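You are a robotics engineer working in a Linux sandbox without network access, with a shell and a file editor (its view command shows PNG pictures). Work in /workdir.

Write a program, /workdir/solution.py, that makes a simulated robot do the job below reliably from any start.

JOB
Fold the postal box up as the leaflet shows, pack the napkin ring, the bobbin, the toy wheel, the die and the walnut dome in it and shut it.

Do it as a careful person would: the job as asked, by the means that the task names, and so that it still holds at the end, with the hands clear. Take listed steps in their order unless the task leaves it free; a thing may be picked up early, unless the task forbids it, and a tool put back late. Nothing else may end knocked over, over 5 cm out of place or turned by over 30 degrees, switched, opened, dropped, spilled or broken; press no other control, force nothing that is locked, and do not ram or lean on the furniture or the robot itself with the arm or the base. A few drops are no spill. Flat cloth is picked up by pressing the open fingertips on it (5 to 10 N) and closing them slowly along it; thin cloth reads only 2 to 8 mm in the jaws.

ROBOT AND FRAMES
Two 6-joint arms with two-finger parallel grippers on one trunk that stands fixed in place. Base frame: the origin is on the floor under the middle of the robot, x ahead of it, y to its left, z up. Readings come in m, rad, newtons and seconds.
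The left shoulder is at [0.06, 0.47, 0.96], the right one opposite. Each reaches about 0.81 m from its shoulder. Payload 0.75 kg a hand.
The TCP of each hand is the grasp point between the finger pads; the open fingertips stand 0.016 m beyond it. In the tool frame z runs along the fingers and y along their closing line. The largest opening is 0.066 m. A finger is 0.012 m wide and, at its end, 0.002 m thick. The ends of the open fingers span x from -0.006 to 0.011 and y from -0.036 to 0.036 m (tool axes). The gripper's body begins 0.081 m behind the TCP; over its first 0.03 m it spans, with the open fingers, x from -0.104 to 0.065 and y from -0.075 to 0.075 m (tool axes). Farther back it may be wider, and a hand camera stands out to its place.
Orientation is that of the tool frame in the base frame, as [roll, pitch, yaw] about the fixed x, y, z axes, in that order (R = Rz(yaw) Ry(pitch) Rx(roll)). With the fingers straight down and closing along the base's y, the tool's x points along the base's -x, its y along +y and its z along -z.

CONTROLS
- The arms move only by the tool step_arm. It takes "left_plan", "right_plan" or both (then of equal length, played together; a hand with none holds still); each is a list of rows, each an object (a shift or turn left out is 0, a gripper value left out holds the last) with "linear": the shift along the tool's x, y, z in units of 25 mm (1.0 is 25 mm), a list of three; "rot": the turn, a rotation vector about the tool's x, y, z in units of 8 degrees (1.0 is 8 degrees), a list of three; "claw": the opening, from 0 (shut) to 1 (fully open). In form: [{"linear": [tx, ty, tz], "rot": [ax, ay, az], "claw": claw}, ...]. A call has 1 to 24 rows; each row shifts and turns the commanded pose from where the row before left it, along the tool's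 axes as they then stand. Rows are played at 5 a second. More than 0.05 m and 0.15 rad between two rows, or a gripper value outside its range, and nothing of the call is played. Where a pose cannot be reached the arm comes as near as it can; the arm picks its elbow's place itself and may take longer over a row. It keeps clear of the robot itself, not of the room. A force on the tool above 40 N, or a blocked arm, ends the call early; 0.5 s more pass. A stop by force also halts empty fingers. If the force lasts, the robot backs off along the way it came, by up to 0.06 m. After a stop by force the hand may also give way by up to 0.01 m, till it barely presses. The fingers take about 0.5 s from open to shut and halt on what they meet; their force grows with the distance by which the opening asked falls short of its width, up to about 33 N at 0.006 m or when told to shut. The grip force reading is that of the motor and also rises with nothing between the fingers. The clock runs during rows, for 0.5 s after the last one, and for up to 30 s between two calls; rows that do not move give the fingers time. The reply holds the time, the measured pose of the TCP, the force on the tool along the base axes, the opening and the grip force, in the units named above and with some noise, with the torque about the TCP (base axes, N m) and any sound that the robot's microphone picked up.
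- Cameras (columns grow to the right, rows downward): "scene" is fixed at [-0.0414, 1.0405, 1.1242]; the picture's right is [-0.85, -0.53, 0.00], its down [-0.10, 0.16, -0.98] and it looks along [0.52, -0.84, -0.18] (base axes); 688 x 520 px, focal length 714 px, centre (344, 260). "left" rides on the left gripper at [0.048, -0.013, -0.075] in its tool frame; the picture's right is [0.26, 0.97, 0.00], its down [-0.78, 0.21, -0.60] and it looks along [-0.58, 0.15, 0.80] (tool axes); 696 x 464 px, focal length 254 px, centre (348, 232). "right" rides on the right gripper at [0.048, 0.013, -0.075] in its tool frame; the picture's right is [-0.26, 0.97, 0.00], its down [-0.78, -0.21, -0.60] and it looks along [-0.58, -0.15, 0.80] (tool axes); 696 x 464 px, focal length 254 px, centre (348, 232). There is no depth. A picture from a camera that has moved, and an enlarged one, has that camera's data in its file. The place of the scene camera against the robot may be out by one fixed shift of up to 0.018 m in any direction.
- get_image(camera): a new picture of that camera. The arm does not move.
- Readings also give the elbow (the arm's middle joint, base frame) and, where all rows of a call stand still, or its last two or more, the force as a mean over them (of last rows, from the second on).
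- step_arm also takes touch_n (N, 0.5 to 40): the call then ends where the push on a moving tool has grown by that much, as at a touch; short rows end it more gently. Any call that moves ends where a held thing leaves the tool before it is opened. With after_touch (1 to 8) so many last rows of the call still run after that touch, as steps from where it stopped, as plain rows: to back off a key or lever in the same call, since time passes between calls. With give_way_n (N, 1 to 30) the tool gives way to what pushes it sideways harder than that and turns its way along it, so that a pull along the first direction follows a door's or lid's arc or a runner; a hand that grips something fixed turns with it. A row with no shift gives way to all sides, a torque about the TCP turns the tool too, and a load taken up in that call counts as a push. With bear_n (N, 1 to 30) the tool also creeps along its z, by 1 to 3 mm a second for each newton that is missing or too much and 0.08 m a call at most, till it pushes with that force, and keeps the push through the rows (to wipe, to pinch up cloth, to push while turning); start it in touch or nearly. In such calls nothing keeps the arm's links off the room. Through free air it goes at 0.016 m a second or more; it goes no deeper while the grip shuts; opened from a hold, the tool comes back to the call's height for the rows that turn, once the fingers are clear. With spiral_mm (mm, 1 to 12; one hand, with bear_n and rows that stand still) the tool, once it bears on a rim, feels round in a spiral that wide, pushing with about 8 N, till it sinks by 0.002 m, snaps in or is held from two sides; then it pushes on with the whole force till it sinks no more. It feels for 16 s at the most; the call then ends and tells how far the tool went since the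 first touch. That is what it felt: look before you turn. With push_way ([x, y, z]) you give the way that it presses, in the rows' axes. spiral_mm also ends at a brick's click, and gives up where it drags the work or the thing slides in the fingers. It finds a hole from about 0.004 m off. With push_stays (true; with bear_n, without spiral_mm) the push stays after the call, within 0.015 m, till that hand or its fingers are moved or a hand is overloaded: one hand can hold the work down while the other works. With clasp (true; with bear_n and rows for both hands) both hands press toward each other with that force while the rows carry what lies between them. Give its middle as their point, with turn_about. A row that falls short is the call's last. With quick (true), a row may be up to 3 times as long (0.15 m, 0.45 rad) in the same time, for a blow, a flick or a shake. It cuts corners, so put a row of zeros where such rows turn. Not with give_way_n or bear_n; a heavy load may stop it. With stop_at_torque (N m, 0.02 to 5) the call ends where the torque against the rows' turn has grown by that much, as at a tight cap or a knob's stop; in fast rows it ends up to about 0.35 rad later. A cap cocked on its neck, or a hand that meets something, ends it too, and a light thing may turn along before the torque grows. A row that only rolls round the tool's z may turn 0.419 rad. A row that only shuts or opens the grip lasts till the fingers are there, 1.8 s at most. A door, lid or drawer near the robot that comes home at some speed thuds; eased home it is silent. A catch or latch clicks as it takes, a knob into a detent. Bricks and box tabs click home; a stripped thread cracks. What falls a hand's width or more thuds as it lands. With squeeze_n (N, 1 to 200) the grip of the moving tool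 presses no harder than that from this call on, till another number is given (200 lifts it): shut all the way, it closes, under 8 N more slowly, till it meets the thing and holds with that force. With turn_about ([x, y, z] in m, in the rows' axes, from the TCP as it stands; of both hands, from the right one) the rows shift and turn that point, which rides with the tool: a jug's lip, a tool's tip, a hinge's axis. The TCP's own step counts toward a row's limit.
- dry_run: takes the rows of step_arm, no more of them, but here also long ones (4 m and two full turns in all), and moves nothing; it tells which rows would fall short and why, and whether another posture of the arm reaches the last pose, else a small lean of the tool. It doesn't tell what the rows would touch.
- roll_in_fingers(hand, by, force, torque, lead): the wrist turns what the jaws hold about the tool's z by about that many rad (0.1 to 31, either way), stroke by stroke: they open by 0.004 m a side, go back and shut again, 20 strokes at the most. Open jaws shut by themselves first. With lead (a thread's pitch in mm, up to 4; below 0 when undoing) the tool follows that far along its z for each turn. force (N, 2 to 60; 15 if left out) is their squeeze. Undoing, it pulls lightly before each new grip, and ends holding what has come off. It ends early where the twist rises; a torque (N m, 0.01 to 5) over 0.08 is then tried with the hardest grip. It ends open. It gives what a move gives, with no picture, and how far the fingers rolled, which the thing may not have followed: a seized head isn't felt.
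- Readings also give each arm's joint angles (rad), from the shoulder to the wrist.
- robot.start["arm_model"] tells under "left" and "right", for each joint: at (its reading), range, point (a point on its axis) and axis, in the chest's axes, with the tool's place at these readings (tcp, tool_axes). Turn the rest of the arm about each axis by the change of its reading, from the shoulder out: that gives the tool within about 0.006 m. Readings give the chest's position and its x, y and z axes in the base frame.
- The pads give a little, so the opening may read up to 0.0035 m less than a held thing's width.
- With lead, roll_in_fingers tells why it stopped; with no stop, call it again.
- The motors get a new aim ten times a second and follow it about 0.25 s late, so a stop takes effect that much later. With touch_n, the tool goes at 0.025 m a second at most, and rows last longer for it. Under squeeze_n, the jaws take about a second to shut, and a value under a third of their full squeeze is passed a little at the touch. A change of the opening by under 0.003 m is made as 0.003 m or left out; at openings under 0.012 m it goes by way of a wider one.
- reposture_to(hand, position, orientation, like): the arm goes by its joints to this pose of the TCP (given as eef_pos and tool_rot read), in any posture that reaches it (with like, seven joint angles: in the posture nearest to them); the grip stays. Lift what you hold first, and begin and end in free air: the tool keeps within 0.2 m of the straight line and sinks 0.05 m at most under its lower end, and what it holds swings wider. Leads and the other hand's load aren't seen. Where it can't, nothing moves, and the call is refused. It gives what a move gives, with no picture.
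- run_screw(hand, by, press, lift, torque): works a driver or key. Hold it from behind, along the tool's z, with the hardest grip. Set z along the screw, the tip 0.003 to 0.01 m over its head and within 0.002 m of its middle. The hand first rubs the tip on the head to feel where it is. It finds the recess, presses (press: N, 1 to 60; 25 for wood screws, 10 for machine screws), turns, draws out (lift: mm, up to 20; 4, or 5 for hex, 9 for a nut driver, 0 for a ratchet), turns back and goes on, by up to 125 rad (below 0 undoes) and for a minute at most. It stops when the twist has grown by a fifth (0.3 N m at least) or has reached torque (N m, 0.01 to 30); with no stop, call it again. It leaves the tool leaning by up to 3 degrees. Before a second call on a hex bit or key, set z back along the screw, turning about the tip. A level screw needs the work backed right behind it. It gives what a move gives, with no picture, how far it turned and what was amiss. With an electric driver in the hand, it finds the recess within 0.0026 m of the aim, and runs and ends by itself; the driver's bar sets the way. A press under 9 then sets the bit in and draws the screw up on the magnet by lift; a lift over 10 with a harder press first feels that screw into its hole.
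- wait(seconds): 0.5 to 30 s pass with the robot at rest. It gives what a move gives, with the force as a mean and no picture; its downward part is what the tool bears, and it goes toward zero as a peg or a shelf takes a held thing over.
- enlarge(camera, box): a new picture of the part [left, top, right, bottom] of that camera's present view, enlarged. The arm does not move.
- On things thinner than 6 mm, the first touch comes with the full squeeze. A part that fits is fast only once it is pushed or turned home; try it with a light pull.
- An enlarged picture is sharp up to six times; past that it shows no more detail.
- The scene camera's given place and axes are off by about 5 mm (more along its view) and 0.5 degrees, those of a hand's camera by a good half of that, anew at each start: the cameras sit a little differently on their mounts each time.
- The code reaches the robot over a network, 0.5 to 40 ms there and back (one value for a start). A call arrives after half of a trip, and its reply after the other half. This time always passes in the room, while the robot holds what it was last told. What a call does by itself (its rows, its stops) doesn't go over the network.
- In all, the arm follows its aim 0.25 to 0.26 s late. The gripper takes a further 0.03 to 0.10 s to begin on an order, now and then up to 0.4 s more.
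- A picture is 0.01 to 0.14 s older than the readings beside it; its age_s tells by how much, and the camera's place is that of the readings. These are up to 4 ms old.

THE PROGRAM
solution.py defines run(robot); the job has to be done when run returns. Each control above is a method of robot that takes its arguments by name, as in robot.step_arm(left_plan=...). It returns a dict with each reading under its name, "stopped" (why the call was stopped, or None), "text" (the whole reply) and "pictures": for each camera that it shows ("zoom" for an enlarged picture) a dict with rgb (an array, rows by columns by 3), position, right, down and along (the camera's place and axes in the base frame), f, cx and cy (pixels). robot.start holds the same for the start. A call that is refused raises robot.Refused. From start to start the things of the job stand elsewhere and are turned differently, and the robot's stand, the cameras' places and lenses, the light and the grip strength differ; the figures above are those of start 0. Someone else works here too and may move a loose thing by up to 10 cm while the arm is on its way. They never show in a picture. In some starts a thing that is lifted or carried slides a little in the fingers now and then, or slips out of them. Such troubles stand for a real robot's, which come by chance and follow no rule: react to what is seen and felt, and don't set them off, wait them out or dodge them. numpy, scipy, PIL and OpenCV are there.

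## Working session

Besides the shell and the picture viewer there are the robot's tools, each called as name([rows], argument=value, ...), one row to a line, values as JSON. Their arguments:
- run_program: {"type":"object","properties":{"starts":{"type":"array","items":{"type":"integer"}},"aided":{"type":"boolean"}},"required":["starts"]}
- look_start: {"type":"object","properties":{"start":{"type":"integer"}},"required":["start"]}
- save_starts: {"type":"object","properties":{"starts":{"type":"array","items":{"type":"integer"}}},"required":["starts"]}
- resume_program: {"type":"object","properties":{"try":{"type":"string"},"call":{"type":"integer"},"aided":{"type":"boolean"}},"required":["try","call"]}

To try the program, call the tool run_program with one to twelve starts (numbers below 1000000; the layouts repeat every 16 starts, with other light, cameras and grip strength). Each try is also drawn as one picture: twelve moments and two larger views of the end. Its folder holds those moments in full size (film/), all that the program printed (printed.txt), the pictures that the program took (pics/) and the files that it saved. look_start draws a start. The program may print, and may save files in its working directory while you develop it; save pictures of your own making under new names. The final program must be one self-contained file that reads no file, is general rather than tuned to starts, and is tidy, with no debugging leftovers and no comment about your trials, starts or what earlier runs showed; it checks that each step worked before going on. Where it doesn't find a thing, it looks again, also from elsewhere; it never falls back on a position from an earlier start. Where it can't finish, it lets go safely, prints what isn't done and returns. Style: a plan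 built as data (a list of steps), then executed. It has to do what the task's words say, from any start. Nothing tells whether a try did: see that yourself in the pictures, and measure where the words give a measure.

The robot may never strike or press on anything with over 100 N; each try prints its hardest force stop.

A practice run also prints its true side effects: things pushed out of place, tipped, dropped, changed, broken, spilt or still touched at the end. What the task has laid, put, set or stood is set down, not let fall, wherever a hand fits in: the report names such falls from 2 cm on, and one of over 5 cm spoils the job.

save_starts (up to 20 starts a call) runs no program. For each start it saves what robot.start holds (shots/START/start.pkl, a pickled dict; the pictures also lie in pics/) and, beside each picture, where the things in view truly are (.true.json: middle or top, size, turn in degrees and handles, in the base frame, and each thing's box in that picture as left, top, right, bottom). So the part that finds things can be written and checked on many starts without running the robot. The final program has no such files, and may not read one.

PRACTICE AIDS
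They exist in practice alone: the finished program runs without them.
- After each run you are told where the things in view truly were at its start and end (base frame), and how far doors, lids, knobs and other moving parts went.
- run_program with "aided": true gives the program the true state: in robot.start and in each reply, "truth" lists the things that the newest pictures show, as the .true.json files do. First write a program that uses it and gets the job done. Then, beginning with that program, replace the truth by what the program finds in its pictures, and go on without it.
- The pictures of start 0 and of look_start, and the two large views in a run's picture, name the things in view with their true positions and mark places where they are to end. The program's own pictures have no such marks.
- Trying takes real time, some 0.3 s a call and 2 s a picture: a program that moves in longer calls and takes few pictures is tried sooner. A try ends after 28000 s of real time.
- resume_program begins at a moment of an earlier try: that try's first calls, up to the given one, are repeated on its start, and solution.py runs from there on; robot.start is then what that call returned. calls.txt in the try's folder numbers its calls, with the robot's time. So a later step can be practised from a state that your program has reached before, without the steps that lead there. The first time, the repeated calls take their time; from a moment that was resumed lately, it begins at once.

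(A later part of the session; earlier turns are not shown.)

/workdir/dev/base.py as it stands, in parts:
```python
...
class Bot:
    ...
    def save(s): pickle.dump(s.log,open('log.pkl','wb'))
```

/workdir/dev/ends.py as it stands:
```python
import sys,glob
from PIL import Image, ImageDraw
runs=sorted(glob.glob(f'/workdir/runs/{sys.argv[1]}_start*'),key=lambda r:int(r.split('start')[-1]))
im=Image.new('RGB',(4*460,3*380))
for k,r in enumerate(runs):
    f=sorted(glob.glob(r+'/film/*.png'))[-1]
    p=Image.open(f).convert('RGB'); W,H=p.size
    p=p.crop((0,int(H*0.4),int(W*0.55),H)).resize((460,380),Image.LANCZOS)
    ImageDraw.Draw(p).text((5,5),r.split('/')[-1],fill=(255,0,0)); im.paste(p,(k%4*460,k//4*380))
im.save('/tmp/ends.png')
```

```bash
cd /workdir && cmp solution.py /tmp/sol_123.py && python dev/ends.py 123 && ls runs/123_start110/pics | grep png | tail -32 | tr '\n' ' '; echo; ls runs/123_start107/pics | grep png | tail -42 | tr '\n' ' '; cat src/i_fold.py
```

```text
564_left.png 568_right.png 575_left.png 588_left.png 594_right.png 603_right.png 607_right.png 613_left.png 640_right.png 655_left.png 659_right.png 671_right.png 675_left.png 679_right.png 683_right.png 703_right.png 706_right.png 709_right.png 726_right.png 729_right.png 746_right.png 748_right.png 764_right.png 766_right.png 782_right.png 785_right.png 802_right.png 804_right.png 820_right.png 822_right.png 838_right.png 840_right.png 
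751_right.png 767_right.png 770_right.png 792_right.png 795_right.png 811_right.png 816_left.png 823_right.png 836_right.png 843_left.png 856_right.png 861_left.png 871_left.png 876_right.png 882_right.png 887_right.png 892_left.png 898_left.png 904_left.png 909_right.png 916_right.png 921_right.png 926_right.png 932_right.png 937_right.png 943_right.png 952_right.png 954_right.png 957_right.png 960_right.png 963_right.png 966_right.png 969_right.png 972_right.png 975_right.png 978_right.png 982_right.png 985_right.png 988_right.png 991_right.png 994_right.png 997_right.png 

# ---------------------------------------------------------------- folding a panel with one hand
# One fingertip pins the card beside the crease while the other takes the panel's edge up and over.
# Figures here are in mm and degrees.

LEVERS = {"side": 43, "wing": 35, "flap": 34, "inner wall": 43.5}


def sin(degrees):
    return np.sin(degrees * DEG)


def cos(degrees):
    return np.cos(degrees * DEG)


def bend(angles, name):
    """How far a panel is folded. The inner wall's two creases count as one."""
    return (angles[name] + (name == "inner wall") * angles["wall top"]) / DEG


def bent(angles, name, degrees):
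    if name == "inner wall":
        return {**angles, name: degrees * DEG / 2, "wall top": degrees * DEG / 2}
    return {**angles, name: degrees * DEG}


def springs_back(name, peak):
    """The angle that a panel comes to rest at after being folded so far."""
    return 0.585 * (peak - (28 if name == "inner wall" else 14)) + 3


def jaw_gap(length, angle, pin, tilt):
    """The opening at which the outer finger touches the panel, the inner tip being so far from the crease."""
    along, normal = np.array([cos(angle), sin(angle)]), np.array([sin(angle), -cos(angle)])
    pts = np.r_[np.linspace(0, length, 200)[:, None] * along + 1.5 * normal, [length * along - 1.5 * normal]]
    across, up = ((pts - (-pin, 1.5)) @ [[cos(tilt), -sin(tilt)], [sin(tilt), cos(tilt)]]).T
    return np.max((across - np.tan(5.5 * DEG) * up)[up >= 0], initial=0)


def following(length, pin, start, first_tilt, tilt):
    """The panel's angle while its edge keeps its place on the tilting finger."""
    up = length * sin(start - first_tilt) + pin * (sin(tilt) - sin(first_tilt))
    return tilt + np.arcsin(np.clip(up / length, -1, 1)) / DEG


def prying(length, pin, start, first_tilt, most):
    """The tilts that lift the edge till closing the fingers can take over."""
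    tilts = [first_tilt]
    while tilts[-1] < most and (len(tilts) < 3 or following(length, pin, start, first_tilt, tilts[-1]) - tilts[-1] < 38):
        tilts.append(min(most, tilts[-1] + min(1 + 0.25 * (tilts[-1] - first_tilt), 3)))
    return tilts[1:]


def rolling(length, pin, tilt, angle, end, most):
    """Pairs of tilt and panel angle that roll the panel over, so that the outer tip at last keeps its place on it."""
    def on_arc(a):
        return np.arctan2(lever * sin(a), pin + lever * cos(a)) / DEG

    lever = np.clip(pin * sin(most), 0.6 * length, 0.77 * length)
    top = min(most, on_arc(np.arange(90, 180)).max())
    angles = np.linspace(angle, end, int(max((top - tilt) / 3.5, (end - angle) / 7)) + 2)[1:]
    ramp = tilt + (top - tilt) * np.minimum((angles - angle) / max(min(end, top + 70) - angle, 25), 1)
    return np.column_stack([np.where(angles > 125, np.minimum(ramp, on_arc(angles)), ramp), angles])


class Jaws:
    """Poses of a hand that closes across a crease. Places are given outwards and upwards from the crease."""

    def __init__(self, name, angles, along, flip, lean):
        two = name == "inner wall"
        at, self.out, self.up, self.axis = crease("wall top" if two else name, angles)
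        self.at = at + (self.axis * along + self.out * 3.5 * two) * MM
        self.flip, self.lean = flip, lean

    def inner(self, tilt, opening, out, up=None):
        T = turn(self.axis * tilt * DEG)
        R = axes(T @ -self.up, self.flip * (T @ self.out)) @ turn(Y_ * self.lean * DEG)
        up = (1.5 + max(0, 2 * sin(tilt)) if up is None else up) + 4.8 * abs(sin(self.lean))
        return self.at + (self.out * out + self.up * up) * MM - R @ (TIP - Y_ * self.flip * opening * MM / 2), R, opening * MM

    def outer(self, tilt, opening, out, up=-1.5):
        return self.inner(tilt, opening, out - opening * cos(tilt), up - opening * sin(tilt))

    def landed(self, world, arm):
        """The same jaws at the place along the crease where the hand has come down."""
        jaws = copy(self)
        jaws.at = self.at + self.axis * ((world.point_in_box(arm.tip()) - self.at) @ self.axis)
        return jaws

    def tip(self, world, arm, finger):
        """Where the inner (-1) or outer (1) fingertip is."""
        at = (world.point_in_box(arm.tip(finger * self.flip)) - self.at) / MM
        return at @ self.out, at @ self.up - 4.8 * abs(sin(self.lean))


class Fold:
    """One stroke, repeated if need be, that leaves a panel resting at no less than an angle."""

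    tries = 8

    def __init__(self, name, least, aim, exact=False):
        self.name, self.least, self.aim, self.exact = name, least, aim, exact
        self.length = next(length for kind, length in LEVERS.items() if kind in name)
        self.what = f"fold the {name} to {least} degrees"
        self.panels = ["wall top"] * (name == "inner wall") + [name]
        self.stiff = exact and "side" in name                   # its ears meet the flat walls, so it needs a long lever
        self.extra = 0.0                                        # what the last stroke fell short by
        self.harder = 0.0                                       # too light a pinch drops the edge, too hard slides the card
        self.lighter = 0.0                                      # how much less the hand bears down after force stops

    def done(self, world):
        return bend(world.angles, self.name) >= self.least

    def result(self, angles):
        return self.left_at(angles, self.aim)

    def left_at(self, angles, degrees):
        """The card's angles after a stroke. The flat walls bend a side's ears back as it goes over."""
        ears = {NAMES[k]: -13 * DEG for k in CARRIED[self.name][1:] if self.stiff}
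        return bent({**angles, **ears}, self.name, max(degrees, bend(angles, self.name)))

    def reach(self, start):
        """Where the outer tip passes the edge and comes down, the opening, the first tilt and the stroke's last angle."""
        passing = self.length * cos(start) + 4 + 2 * sin(start)
        out = passing - 4 * self.stiff
        opening = 66 if self.stiff else min(66, out + self.length + 2)
        end = 150 if self.stiff else 180 if opening - out > 0.85 * self.length else 135
        if self.exact:
            end = min(end, (self.aim + self.extra - springs_back(self.name, 0)) / 0.585 + 4)
        return passing, out, opening, -np.arcsin(3 / opening) / DEG, end

    def ways(self, angles):
        start = bend(angles, self.name)
        passing, out, opening, first, end = self.reach(start)
        pin, ways = opening - out, []
        others = panel_solids(angles, 8 * MM, [NAMES[k] for k in CARRIED[self.name]])
        near = panel_solids(angles, 3 * MM, [NAMES[k] for k in CARRIED[self.name]] + ["wall top"])
        rims = edge_points(angles, ~np.isin(EDGE_PANEL, CARRIED[self.name]))[0]
        tilts = (44, 39, 34) if start < 50 else (40, 35, 30) if self.stiff else (35, 30)
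        places = (0,) if "wall" in self.name else (0, 25, -25)
        for most, along, flip, lean in product(tilts, places, (1, -1), (0, 10, -10, 20, -20, 30, -30)):
            jaws = Jaws(self.name, angles, along, flip, lean)
            last = min(end, most + 90)
            poses = [jaws.outer(first, opening, passing, 60), jaws.outer(first, opening, out),
                     jaws.inner(most * 0.6, opening - 10, -pin), jaws.inner(most, jaw_gap(self.length, last, pin, most), -pin)]
            gap = min(distance(rims, hand_solids(*pose)[:len(HAND_BLOCKS)]).min() for pose in poses[1:]) / MM
            cost = (abs(lean) / 40) ** 2 + abs(along) / 250 + (tilts[0] - most) / 35 + max(0, 12 - gap) / 40
            way = Way(poses, cost, [jaws.at, jaws.at - jaws.out * pin * MM], jaws=jaws, most=most)
            if gap > 6 and way.room(others, near) > 0:
                ways.append(way)
        return ways

    def do(self, world, way):
        try:
            self.stroke(world, way)
        except Stopped:
            self.lighter = min(self.lighter + 3, 9)
            raise

    def stroke(self, world, way):
        arm, jaws, length = world.arms[way.hand], way.jaws, self.length
        passing, out, opening, tilt, end = self.reach(bend(world.angles, self.name))
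        world.travel(arm.hand, world.to_base(jaws.outer(tilt, opening, passing, 60)))
        world.look(arm.hand, self.panels)
        start = angle = bend(world.angles, self.name)
        if self.done(world):
            return
        passing, out, opening, tilt, end = self.reach(start)
        landing = world.to_base((jaws.at + jaws.out * out * MM, np.eye(3)))[0]
        under = 4 * (start < 10 and distance(landing, [world.table]) > 14 * MM)     # beyond the table's edge
        tilt -= np.arcsin(under / opening) / DEG
        finger = -jaws.flip * (1 if under else 0.4)
        pose = world.to_base(jaws.outer(tilt, opening, out, -1.5 - under))
        arm.move([world.to_base(jaws.outer(tilt, opening, passing, 30)), raised(pose, 12 * MM)], free=True)
        arm.settle(*raised(pose, 9 * MM)[:2], tries=1)
        arm.move([pose], step=3 * MM, rest=0)
        arm.bear(pose, 11, finger, (1,))
        jaws, opening = jaws.landed(world, arm), arm.width / MM
        pin = -jaws.tip(world, arm, -1)[0]
        note(world, arm, "touch")
        pose, arm.opening = world.to_base(jaws.inner(tilt, opening, -pin)), arm.width
        if start - tilt < 38:
            pose = world.to_base(jaws.inner(tilt, min(opening - 3.1, jaw_gap(length, start, pin, tilt) + 1), -pin))
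            arm.press([pose], 11, finger, squeeze_n=8)
            arm.boost = min(arm.boost, 3)
        arm.bear(pose, 26 - self.lighter if start - tilt < 38 else 20, finger, (0.8, 1))
        note(world, arm, "down")
        pin = -jaws.tip(world, arm, -1)[0]
        inner = -pin
        if start - tilt < 38:
            tilt, angle, pin, inner = self.pry(world, arm, jaws, start, tilt, pin, way.most)
        if angle - tilt > 33:
            tilt, angle = self.roll(world, arm, jaws, tilt, angle, pin, inner, end, way.most)
        opening, inner = min(66, arm.width / MM + 8), jaws.tip(world, arm, -1)[0]
        arm.opening = arm.width + MM
        arm.press([world.to_base(jaws.inner(tilt, opening, inner))], 12, -jaws.flip)
        arm.move([world.to_base(jaws.inner(tilt, opening, inner, 10)), world.to_base(jaws.inner(0, 66, inner, 60))],
                 step=10 * MM, spin=5 * DEG)
        world.angles = self.left_at(world.angles, springs_back(self.name, angle))
        world.disturbed()
        was = world.to_base((jaws.at, np.eye(3)))[0]
        world.inspect(arm.hand, self.panels)
        if bend(world.angles, self.name) < 5:
            slid = (world.point_in_box(was) - jaws.at) @ jaws.out > 3 * MM
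            self.harder = -2 if slid or self.harder > 4 else self.harder + 2.5
            self.lighter = max(self.lighter - 2 * slid, 0)
        if start > 50:
            self.extra = np.clip(self.extra + self.aim - bend(world.angles, self.name), 0, 12)

    def pry(self, world, arm, jaws, start, first, pin, most):
        """Pinch the edge lightly and tilt the hand about the inner tip."""
        def gap(t):
            return jaw_gap(self.length, following(self.length, pin, start, first, t), pin, t)

        squeeze, tilt = 17 + max(43 - self.length, 0) / 4 + self.harder * (start < 5) - 0.3 * (start - first), first
        arm.grip((gap(first) - 10) * MM, squeeze_n=squeeze)
        for _ in range(3):
            if arm.squeeze < 0.6 * squeeze:
                arm.grip(arm.opening)
        inner, inwards = jaws.tip(world, arm, -1)[0], -box_frame(world.place)[1] @ jaws.out
        pin += np.clip(arm.width / MM - gap(first) + 1.5, -8, 0)
        tilts, force = prying(self.length, pin, start, first, most), 28 - self.lighter
        for part in np.array_split(tilts, max(1, len(tilts) // 3)):
            off = arm.width / MM - gap(tilt)
            shut = min(arm.opening, (gap(part[-1]) + off - 6) * MM)
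            shut = arm.opening if arm.opening - shut < 0.1 * MM else min(shut, arm.opening - 3.1 * MM)
            arm.play([(arm.joints_for(*world.to_base(jaws.inner(t, gap(t) + off, inner))[:2]), shut, force, -jaws.flip,
                       inwards * np.interp(t - first, (0, 3, 8, 28), (0, 6, 6, 4))) for t in part],
                     squeeze_n=max(4, squeeze - 0.5 * max(0, part.mean() - 8)))
            arm.adapt(force)
            tilt = part[-1]
            note(world, arm, f"pry {tilt:.0f} {gap(tilt) + off:.1f}", 2)
            lost = arm.width / MM - gap(tilt) - off
            if lost < -3 and arm.squeeze > 7 and arm.width > arm.opening + 2 * MM:      # the card has slid, but is still held
                pin, squeeze = pin + lost, squeeze - 3
            elif lost < -4:
                break
        return tilt, following(self.length, pin, start, first, tilt), pin, inner

    def roll(self, world, arm, jaws, tilt, angle, pin, inner, end, most):
        """Close the fingers to take the panel over, then let it come back slowly."""
        def at(t, a, tight=1.5):
            gap = min(66, jaw_gap(self.length, a, pin, t))
            return *world.to_base(jaws.inner(t, gap - tight / 2, inner))[:2], max(gap - tight, 0) * MM

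        angles = np.arange(angle, max(end, angle + 1))
        angle = angles[np.argmin([abs(jaw_gap(self.length, a, pin, tilt) - arm.width / MM) for a in angles])]
        arm.opening, path, passed = arm.width, rolling(self.length, pin, tilt, angle, max(end, angle + 1), most), []
        for part in np.array_split(path, (len(path) + 3) // 4):
            arm.press([at(*step) for step in part], 21 if part[-1][1] < 162 else 13, -jaws.flip, squeeze_n=12, spin=5 * DEG)
            passed += list(part)
            note(world, arm, f"roll {part[-1][0]:.0f} {part[-1][1]:.0f} {arm.opening / MM:.1f}", 2)
            if arm.width - arm.opening > 5 * MM:
                break
        peak, arm.opening = passed[-1][1], arm.width
        if self.stiff and peak > 140:
            peak = self.crush(world, arm, jaws, passed[-1][0])
        loose = max(max(t for t, _ in passed) + 35, springs_back(self.name, peak) + 8)
        back = [step for step in passed[::-1] if step[1] > loose][1::2]
        back.append((back[-1][0] if back else passed[-1][0], min(loose, peak)))
        arm.boost = min(arm.boost, 2)
        arm.press([at(*step, 0) for step in back], 15, -jaws.flip, spin=6 * DEG, step=8 * MM)
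        return back[-1][0], peak

    def crush(self, world, arm, jaws, tilt):
        """Bear on the panel with the outer fingertip alone. Gives the angle that it goes to."""
        out, up = jaws.tip(world, arm, 1)
        pose = world.to_base(jaws.outer(tilt - 12, arm.width / MM, out - 1.5, up - 3))
        arm.boost = 0.0
        for force in (20, 25 + self.extra / 3, 28 + self.extra / 3, 28 + self.extra / 3):
            if arm.force[2] < 28:
                arm.press([pose], force, jaws.flip, squeeze_n=22, spin=6.5 * DEG)
                arm.boost = min(arm.boost, 3)
                note(world, arm, "crush")
        out, up = jaws.tip(world, arm, 1)
        return np.arctan2(up - 3, out) / DEG
```

View /workdir/runs/123_start110/film.png

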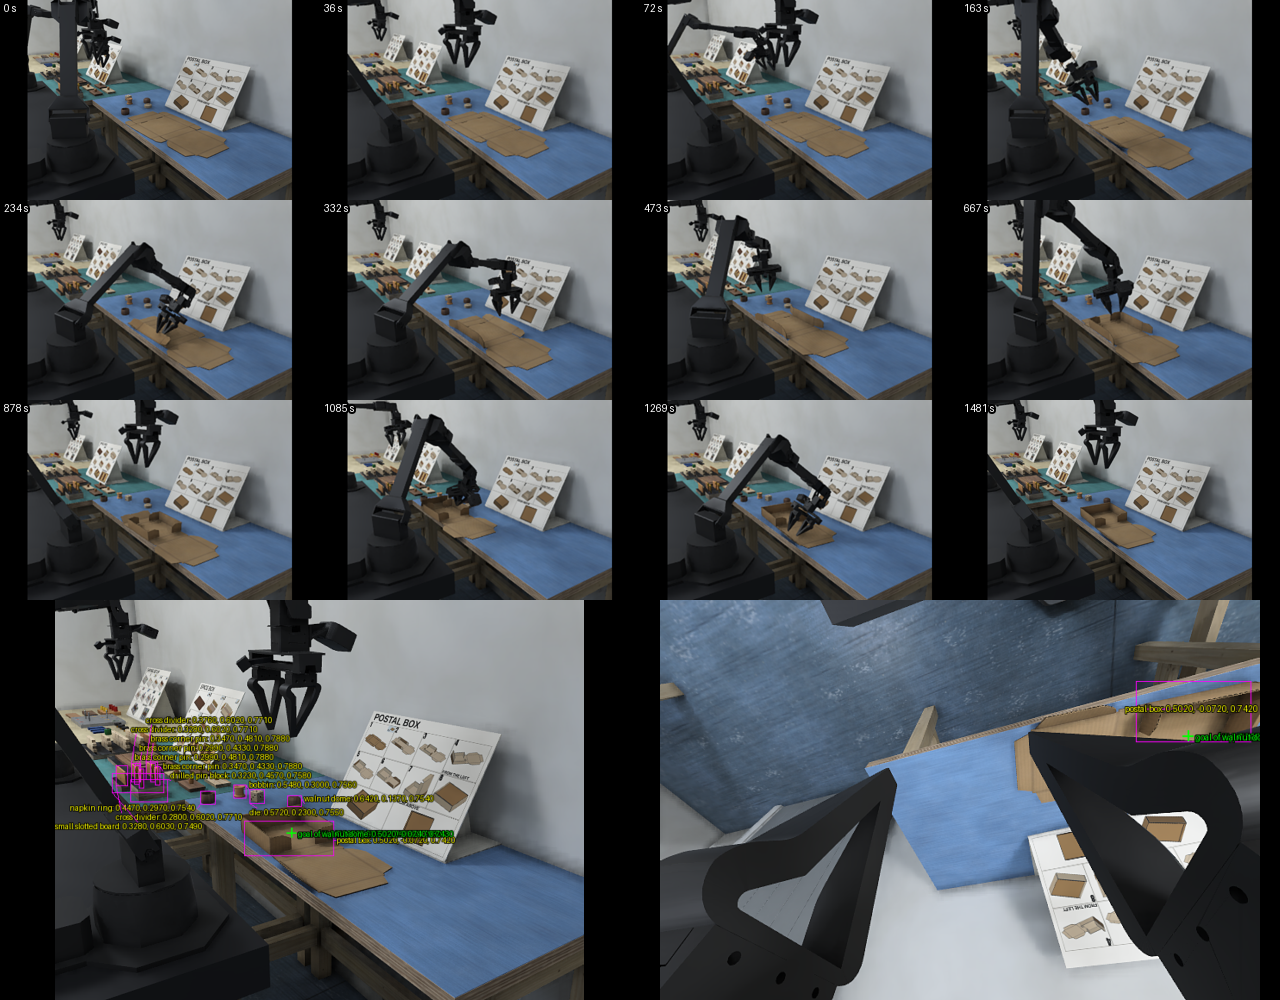

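```bash
cd /workdir/runs/123_start110 && python - <<'E'
from PIL import Image, ImageDraw
names=['679_right','683_right','703_right','706_right','709_right','726_right','729_right','746_right','748_right','764_right','822_right','838_right']
im=Image.new('RGB',(4*480,3*320))
for k,n in enumerate(names):
    p=Image.open(f'pics/{n}.png').convert('RGB'); p.thumbnail((480,320)); ImageDraw.Draw(p).text((5,5),n,fill=(255,255,0)); im.paste(p,(k%4*480,k//4*320))
im.save('/tmp/m110.png')
E
tail -170 calls.txt | awk '{printf "%s %s %s; ", $1,$2,substr($4,1,3)}'; echo; grep -h -B1 -A16 "fold the right lid wing to 50" /workdir/runs/121_start96/out.txt /workdir/runs/121_start94/out.txt | cut -c1-200 | head -50
```

```text
615 1206.2 ste; 616 1209.2 ste; 617 1209.3 get; 618 1213.7 ste; 619 1214.4 ste; 620 1218.5 ste; 621 1218.5 get; 622 1222.7 ste; 623 1227.2 ste; 624 1229.3 ste; 625 1229.4 get; 626 1237.2 ste; 627 1241.6 ste; 628 1243.1 ste; 629 1243.2 get; 630 1245.8 ste; 631 1246.7 ste; 632 1248.1 ste; 633 1248.8 ste; 634 1250.3 ste; 635 1251.0 ste; 636 1251.7 ste; 637 1257.5 ste; 638 1259.3 ste; 639 1261.0 ste; 640 1262.6 ste; 641 1264.3 ste; 642 1265.9 ste; 643 1267.3 ste; 644 1268.9 ste; 645 1270.1 ste; 646 1272.6 ste; 647 1276.9 ste; 648 1277.0 get; 649 1282.1 ste; 650 1283.0 ste; 651 1283.0 get; 652 1288.4 ste; 653 1291.1 ste; 654 1291.2 get; 655 1293.8 ste; 656 1294.8 ste; 657 1296.1 ste; 658 1296.8 ste; 659 1298.0 ste; 660 1298.7 ste; 661 1299.4 ste; 662 1300.8 ste; 663 1301.7 ste; 664 1302.7 ste; 665 1303.6 ste; 666 1304.9 ste; 667 1306.1 ste; 668 1308.2 ste; 669 1312.9 ste; 670 1313.8 ste; 671 1313.9 get; 672 1319.0 ste; 673 1320.0 ste; 674 1320.0 get; 675 1322.6 ste; 676 1323.5 ste; 677 1324.9 ste; 678 1325.6 ste; 679 1326.8 ste; 680 1327.5 ste; 681 1328.2 ste; 682 1329.6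 ste; 683 1330.5 ste; 684 1331.5 ste; 685 1332.4 ste; 686 1333.9 ste; 687 1335.1 ste; 688 1337.2 ste; 689 1341.5 ste; 690 1341.6 get; 691 1346.6 ste; 692 1346.6 get; 693 1349.3 ste; 694 1350.2 ste; 695 1351.6 ste; 696 1352.5 ste; 697 1353.6 ste; 698 1354.4 ste; 699 1355.1 ste; 700 1357.0 ste; 701 1357.9 ste; 702 1358.8 ste; 703 1359.8 ste; 704 1361.2 ste; 705 1362.3 ste; 706 1364.3 ste; 707 1368.6 ste; 708 1368.6 get; 709 1373.3 ste; 710 1373.4 get; 711 1376.0 ste; 712 1377.0 ste; 713 1378.2 ste; 714 1378.9 ste; 715 1380.6 ste; 716 1381.3 ste; 717 1382.1 ste; 718 1383.6 ste; 719 1384.5 ste; 720 1385.5 ste; 721 1386.4 ste; 722 1387.7 ste; 723 1388.9 ste; 724 1390.8 ste; 725 1395.1 ste; 726 1395.2 get; 727 1400.5 ste; 728 1401.9 ste; 729 1401.9 get; 730 1404.6 ste; 731 1405.5 ste; 732 1406.8 ste; 733 1407.6 ste; 734 1408.7 ste; 735 1409.5 ste; 736 1410.3 ste; 737 1412.2 ste; 738 1413.2 ste; 739 1414.1 ste; 740 1415.0 ste; 741 1416.4 ste; 742 1417.3 ste; 743 1419.5 ste; 744 1422.8 ste; 745 1422.8 get; 746 1426.9 ste; 747 1426.9 get; 748 1429.6 ste; 749 1430.5 ste; 750 1431.8 ste; 751 1432.6 ste; 752 1433.5 ste; 753 1434.3 ste; 754 1435.0 ste; 755 1436.7 ste; 756 1437.7 ste; 757 1438.6 ste; 758 1439.5 ste; 759 1440.7 ste; 760 1441.8 ste; 761 1443.8 ste; 762 1448.1 ste; 763 1448.2 get; 764 1453.2 ste; 765 1453.2 get; 766 1456.0 ste; 767 1457.0 ste; 768 1458.1 ste; 769 1459.4 ste; 770 1460.5 ste; 771 1461.3 ste; 772 1462.0 ste; 773 1463.5 ste; 774 1464.5 ste; 775 1465.4 ste; 776 1466.3 ste; 777 1467.5 ste; 778 1468.6 ste; 779 1470.6 ste; 780 1474.3 ste; 781 1474.3 get; 782 1477.6 ste; 783 1477.6 get; 784 1480.8 ste; 
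  doubt 0.8  697 look l n 98 good 0.94 dx [-0.9 -2.5  0.1] err [-4.7 -1. ] 0.0 
MARK 697 1325s 1150s  [15] fold the right lid wing to 50 degrees
  route from [0.03  0.476] 90 -> [-0.045  0.497] 89 right cost 0.06 score 1.22 {'most': 44} (1, -10)
  702 look r n 113 good 0.91 dx [-0.7  1.2  0.5] err [-3.9 -0.6] -0.0 
 707 drag: r tips [-52. 14.3 2.8] [-90.9 -24.6 2.6] lag [-4.6 -5.2 0. ] F [11. -3. 16.] w 55.0/56.0 sq 0
 708 drag: r tips [-88.4 1. 2.7] [-128.4 -37.3 2.7] lag [-1.8 -0.9 0.1] F [10. -2. 14.] w 55.4/56.0 sq 0
   T 711 {right back ear: 87, box: (0.495, -0.034, 89.0, 0)}
  doubt 0.8  711 look r n 180 good 0.96 dx [-10.7  -6.2   0.1] err [-4.6  0.5] -0.1 
  route from [-0.032  0.49 ] 89 -> here right cost 0.06 score 1.19 {'most': 44} (1, -10)
  713 look r n 222 good 0.92 dx [-0.2 -0.4  0.1] err [-4.2  0.3] -0.3 {'right lid wing': (1, 0)}
 717 touch: r tips [-210.6 116.8 -5.2] [-211. 51.1 1.6] lag [-0.2 -0.7 0.2] F [-2. 1. 10.] w 66.0/66.0 sq 0
 720 down: r tips [-211.2 114.1 -5.2] [-211.1 51.6 1.2] lag [ 0.3 -1.1 0.6] F [-3. 5. 25.] w 62.8/61.5 sq 0
 722 pry -0 57.9: r tips [-211. 110.6 1. ] [-211.1 52.6 1.2] lag [0.2 0. 0.6] F [-4. 13. 26.] w 58.0/50.0 sq 14
 723 pry 11 56.1: r tips [-211.1 107.4 12.4] [-211. 52.4 1.6] lag [0.2 0.3 0.7] F [-3. 13. 26.] w 56.1/50.0 sq 13
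 724 pry 20 53.4: r tips [-210.9 102.6 19.9] [-210.7 52.7 1.7] lag [-0. 0. 0.9] F [-3. 11. 29.] w 53.1/46.9 sq 12
 725 pry 29 49.4: r tips [-211. 95.8 26.5] [-210.8 52.4 2.3] lag [0.1 0.2 0.5] F [-3. 10. 27.] w 49.7/43.4 sq 6
 726 pry 38 45.1: r tips [-211. 87.8 30.6] [-210.8 52.1 2.7] lag [0. 0.4 0.4] F [-2. 12. 29.] w 45.3/39.1 sq 4
 727 roll 43 108 30.9: r tips [-210.4 77. 24.8] [-210.5 54.  3.3] lag [-0.4 -1.2 -0. ] F [-2. 3. 20.] w 31.5/30.9 sq 0
--
  doubt 0.9  610 look l n 140 good 0.94 dx [1.4 1.1 0.3] err [1.9 4.1] 0.3 
MARK 610 1198s 1048s  [15] fold the right lid wing to 50 degrees
  route from [0.017 0.49 ] 92 -> [-0.095  0.542] 80 right cost 0.06 score 1.24 {'most': 44} (1, -10)
  route from [0.017 0.49 ] 92 -> [-0.095  0.542] 80 right cost 0.06 score 1.24 {'most': 44} (1, -10)
  615 look r n 109 good 0.91 dx [-0.7 -1.   0.1] err [1.3 4.5] 0.2 
 621 drag: r tips [-51.4 2.2 2.1] [-95. -34.9 2.2] lag [-4.4 0.6 0.6] F [ 9. -3. 11.] w 57.3/56.0 sq 0
 622 drag: r tips [-84.1 -7. 2.1] [-129.2 -41.1 2. ] lag [-6.2 -4.8 0.7] F [11. -1. 19.] w 56.6/56.0 sq 0
 623 drag: r tips [-124. -27.1 1.8] [-172.1 -57.8 1.9] lag [0. 0.5 0.9] F [10. -2. 16.] w 57.1/56.0 sq 0
   T 626 {left back ear: 80, right back ear: 90, box: (0.533, -0.078, 84.0, 0), toy wheel: (0.616, 0.057, 0.75, 0)}
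  doubt 0.8  626 look r n 194 good 1.00 dx [-6.5  0.1  0.3] err [1.  4.3] 0.5 
  629 look: no fit
  items die 2.1 0.93 [-1.   0.2] wal 2.9 0.92 [ 1.5 -0.3] nap 6.8 0.82 [-1.  -0.8] bob 7.2 0.72 [-1.   0.2] toy 10.2 0.66 [ 0.5 -0.3]
  633 look r n 209 good 1.00 dx [0.4 0.5 0. ] err [1.4 3.9] 0.7 
  items die 2.1 0.93 [-1.4  0.6] toy 2.4 0.93 [0.1 0.6] wal 2.9 0.92 [1.1 0.1] nap 6.8 0.82 [-1.4 -0.4] bob 7.2 0.72 [-1.4  0.6]
  route from [-0.08   0.533] 85 -> here right cost 0.14 score 1.16 {'most': 39} (-1, 0)
  636 look r n 93 good 1.00 dx [0.7 0.4 0.3] err [1.5 3.5] 0.7 {'right lid wing': (1, 0)}
 640 touch: r tips [-210.9 51.8 0.4] [-210.7 115.5 -2.5] lag [-0.2 -0.6 1.4] F [-1. 0. 7.] w 63.8/66.0 sq 0
 643 down: r tips [-211.2 52.4 0.4] [-211.1 112.7 -2.3] lag [ 0.3 -0.4 1.5] F [-1. 2. 33.] w 60.3/60.7 sq 0
```

View /tmp/m110.png

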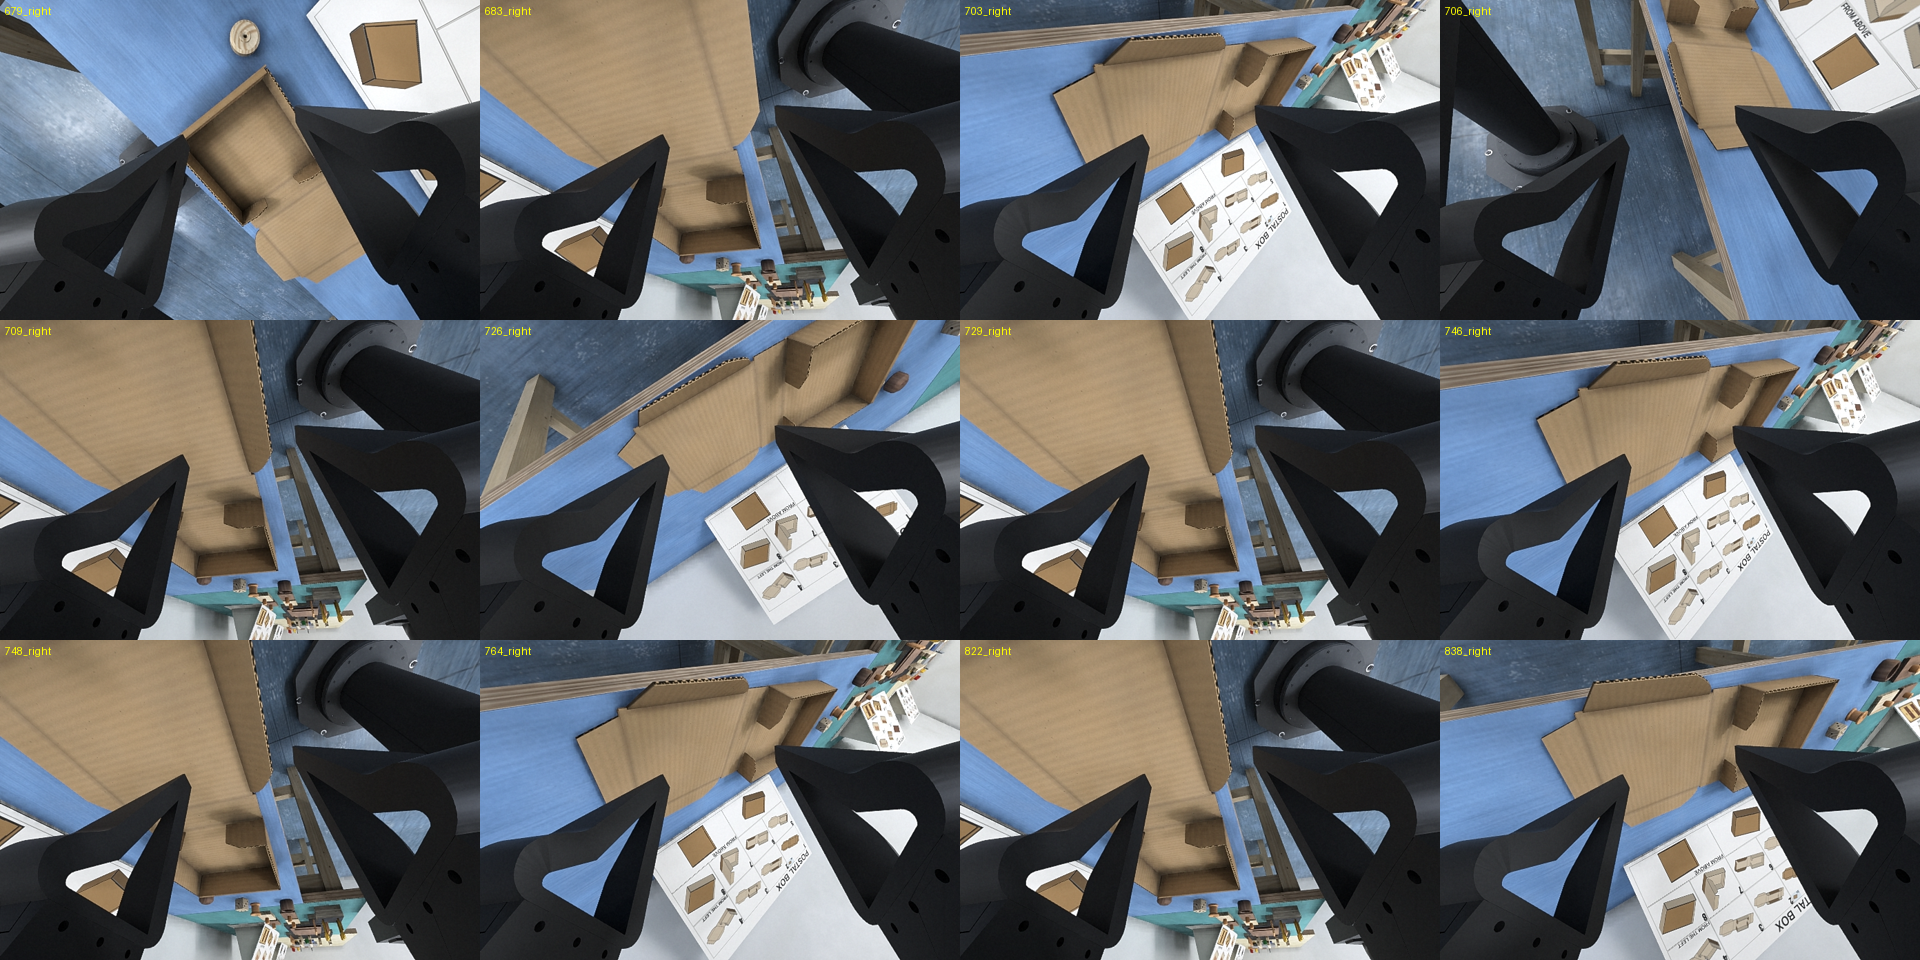

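```bash
cd /workdir; ls runs | tail -20; cmp solution.py /tmp/sol_123.py && echo same; wc solution.py
```

```text
122_start104
122_start105
122_start106
122_start92
122_start93
122_start97
122_start98
122_start99
123_start106
123_start107
123_start108
123_start109
123_start110
123_start111
123_start112
123_start113
123_start114
123_start115
123_start116
123_start117
same
  3135  21919 166949 solution.py
```

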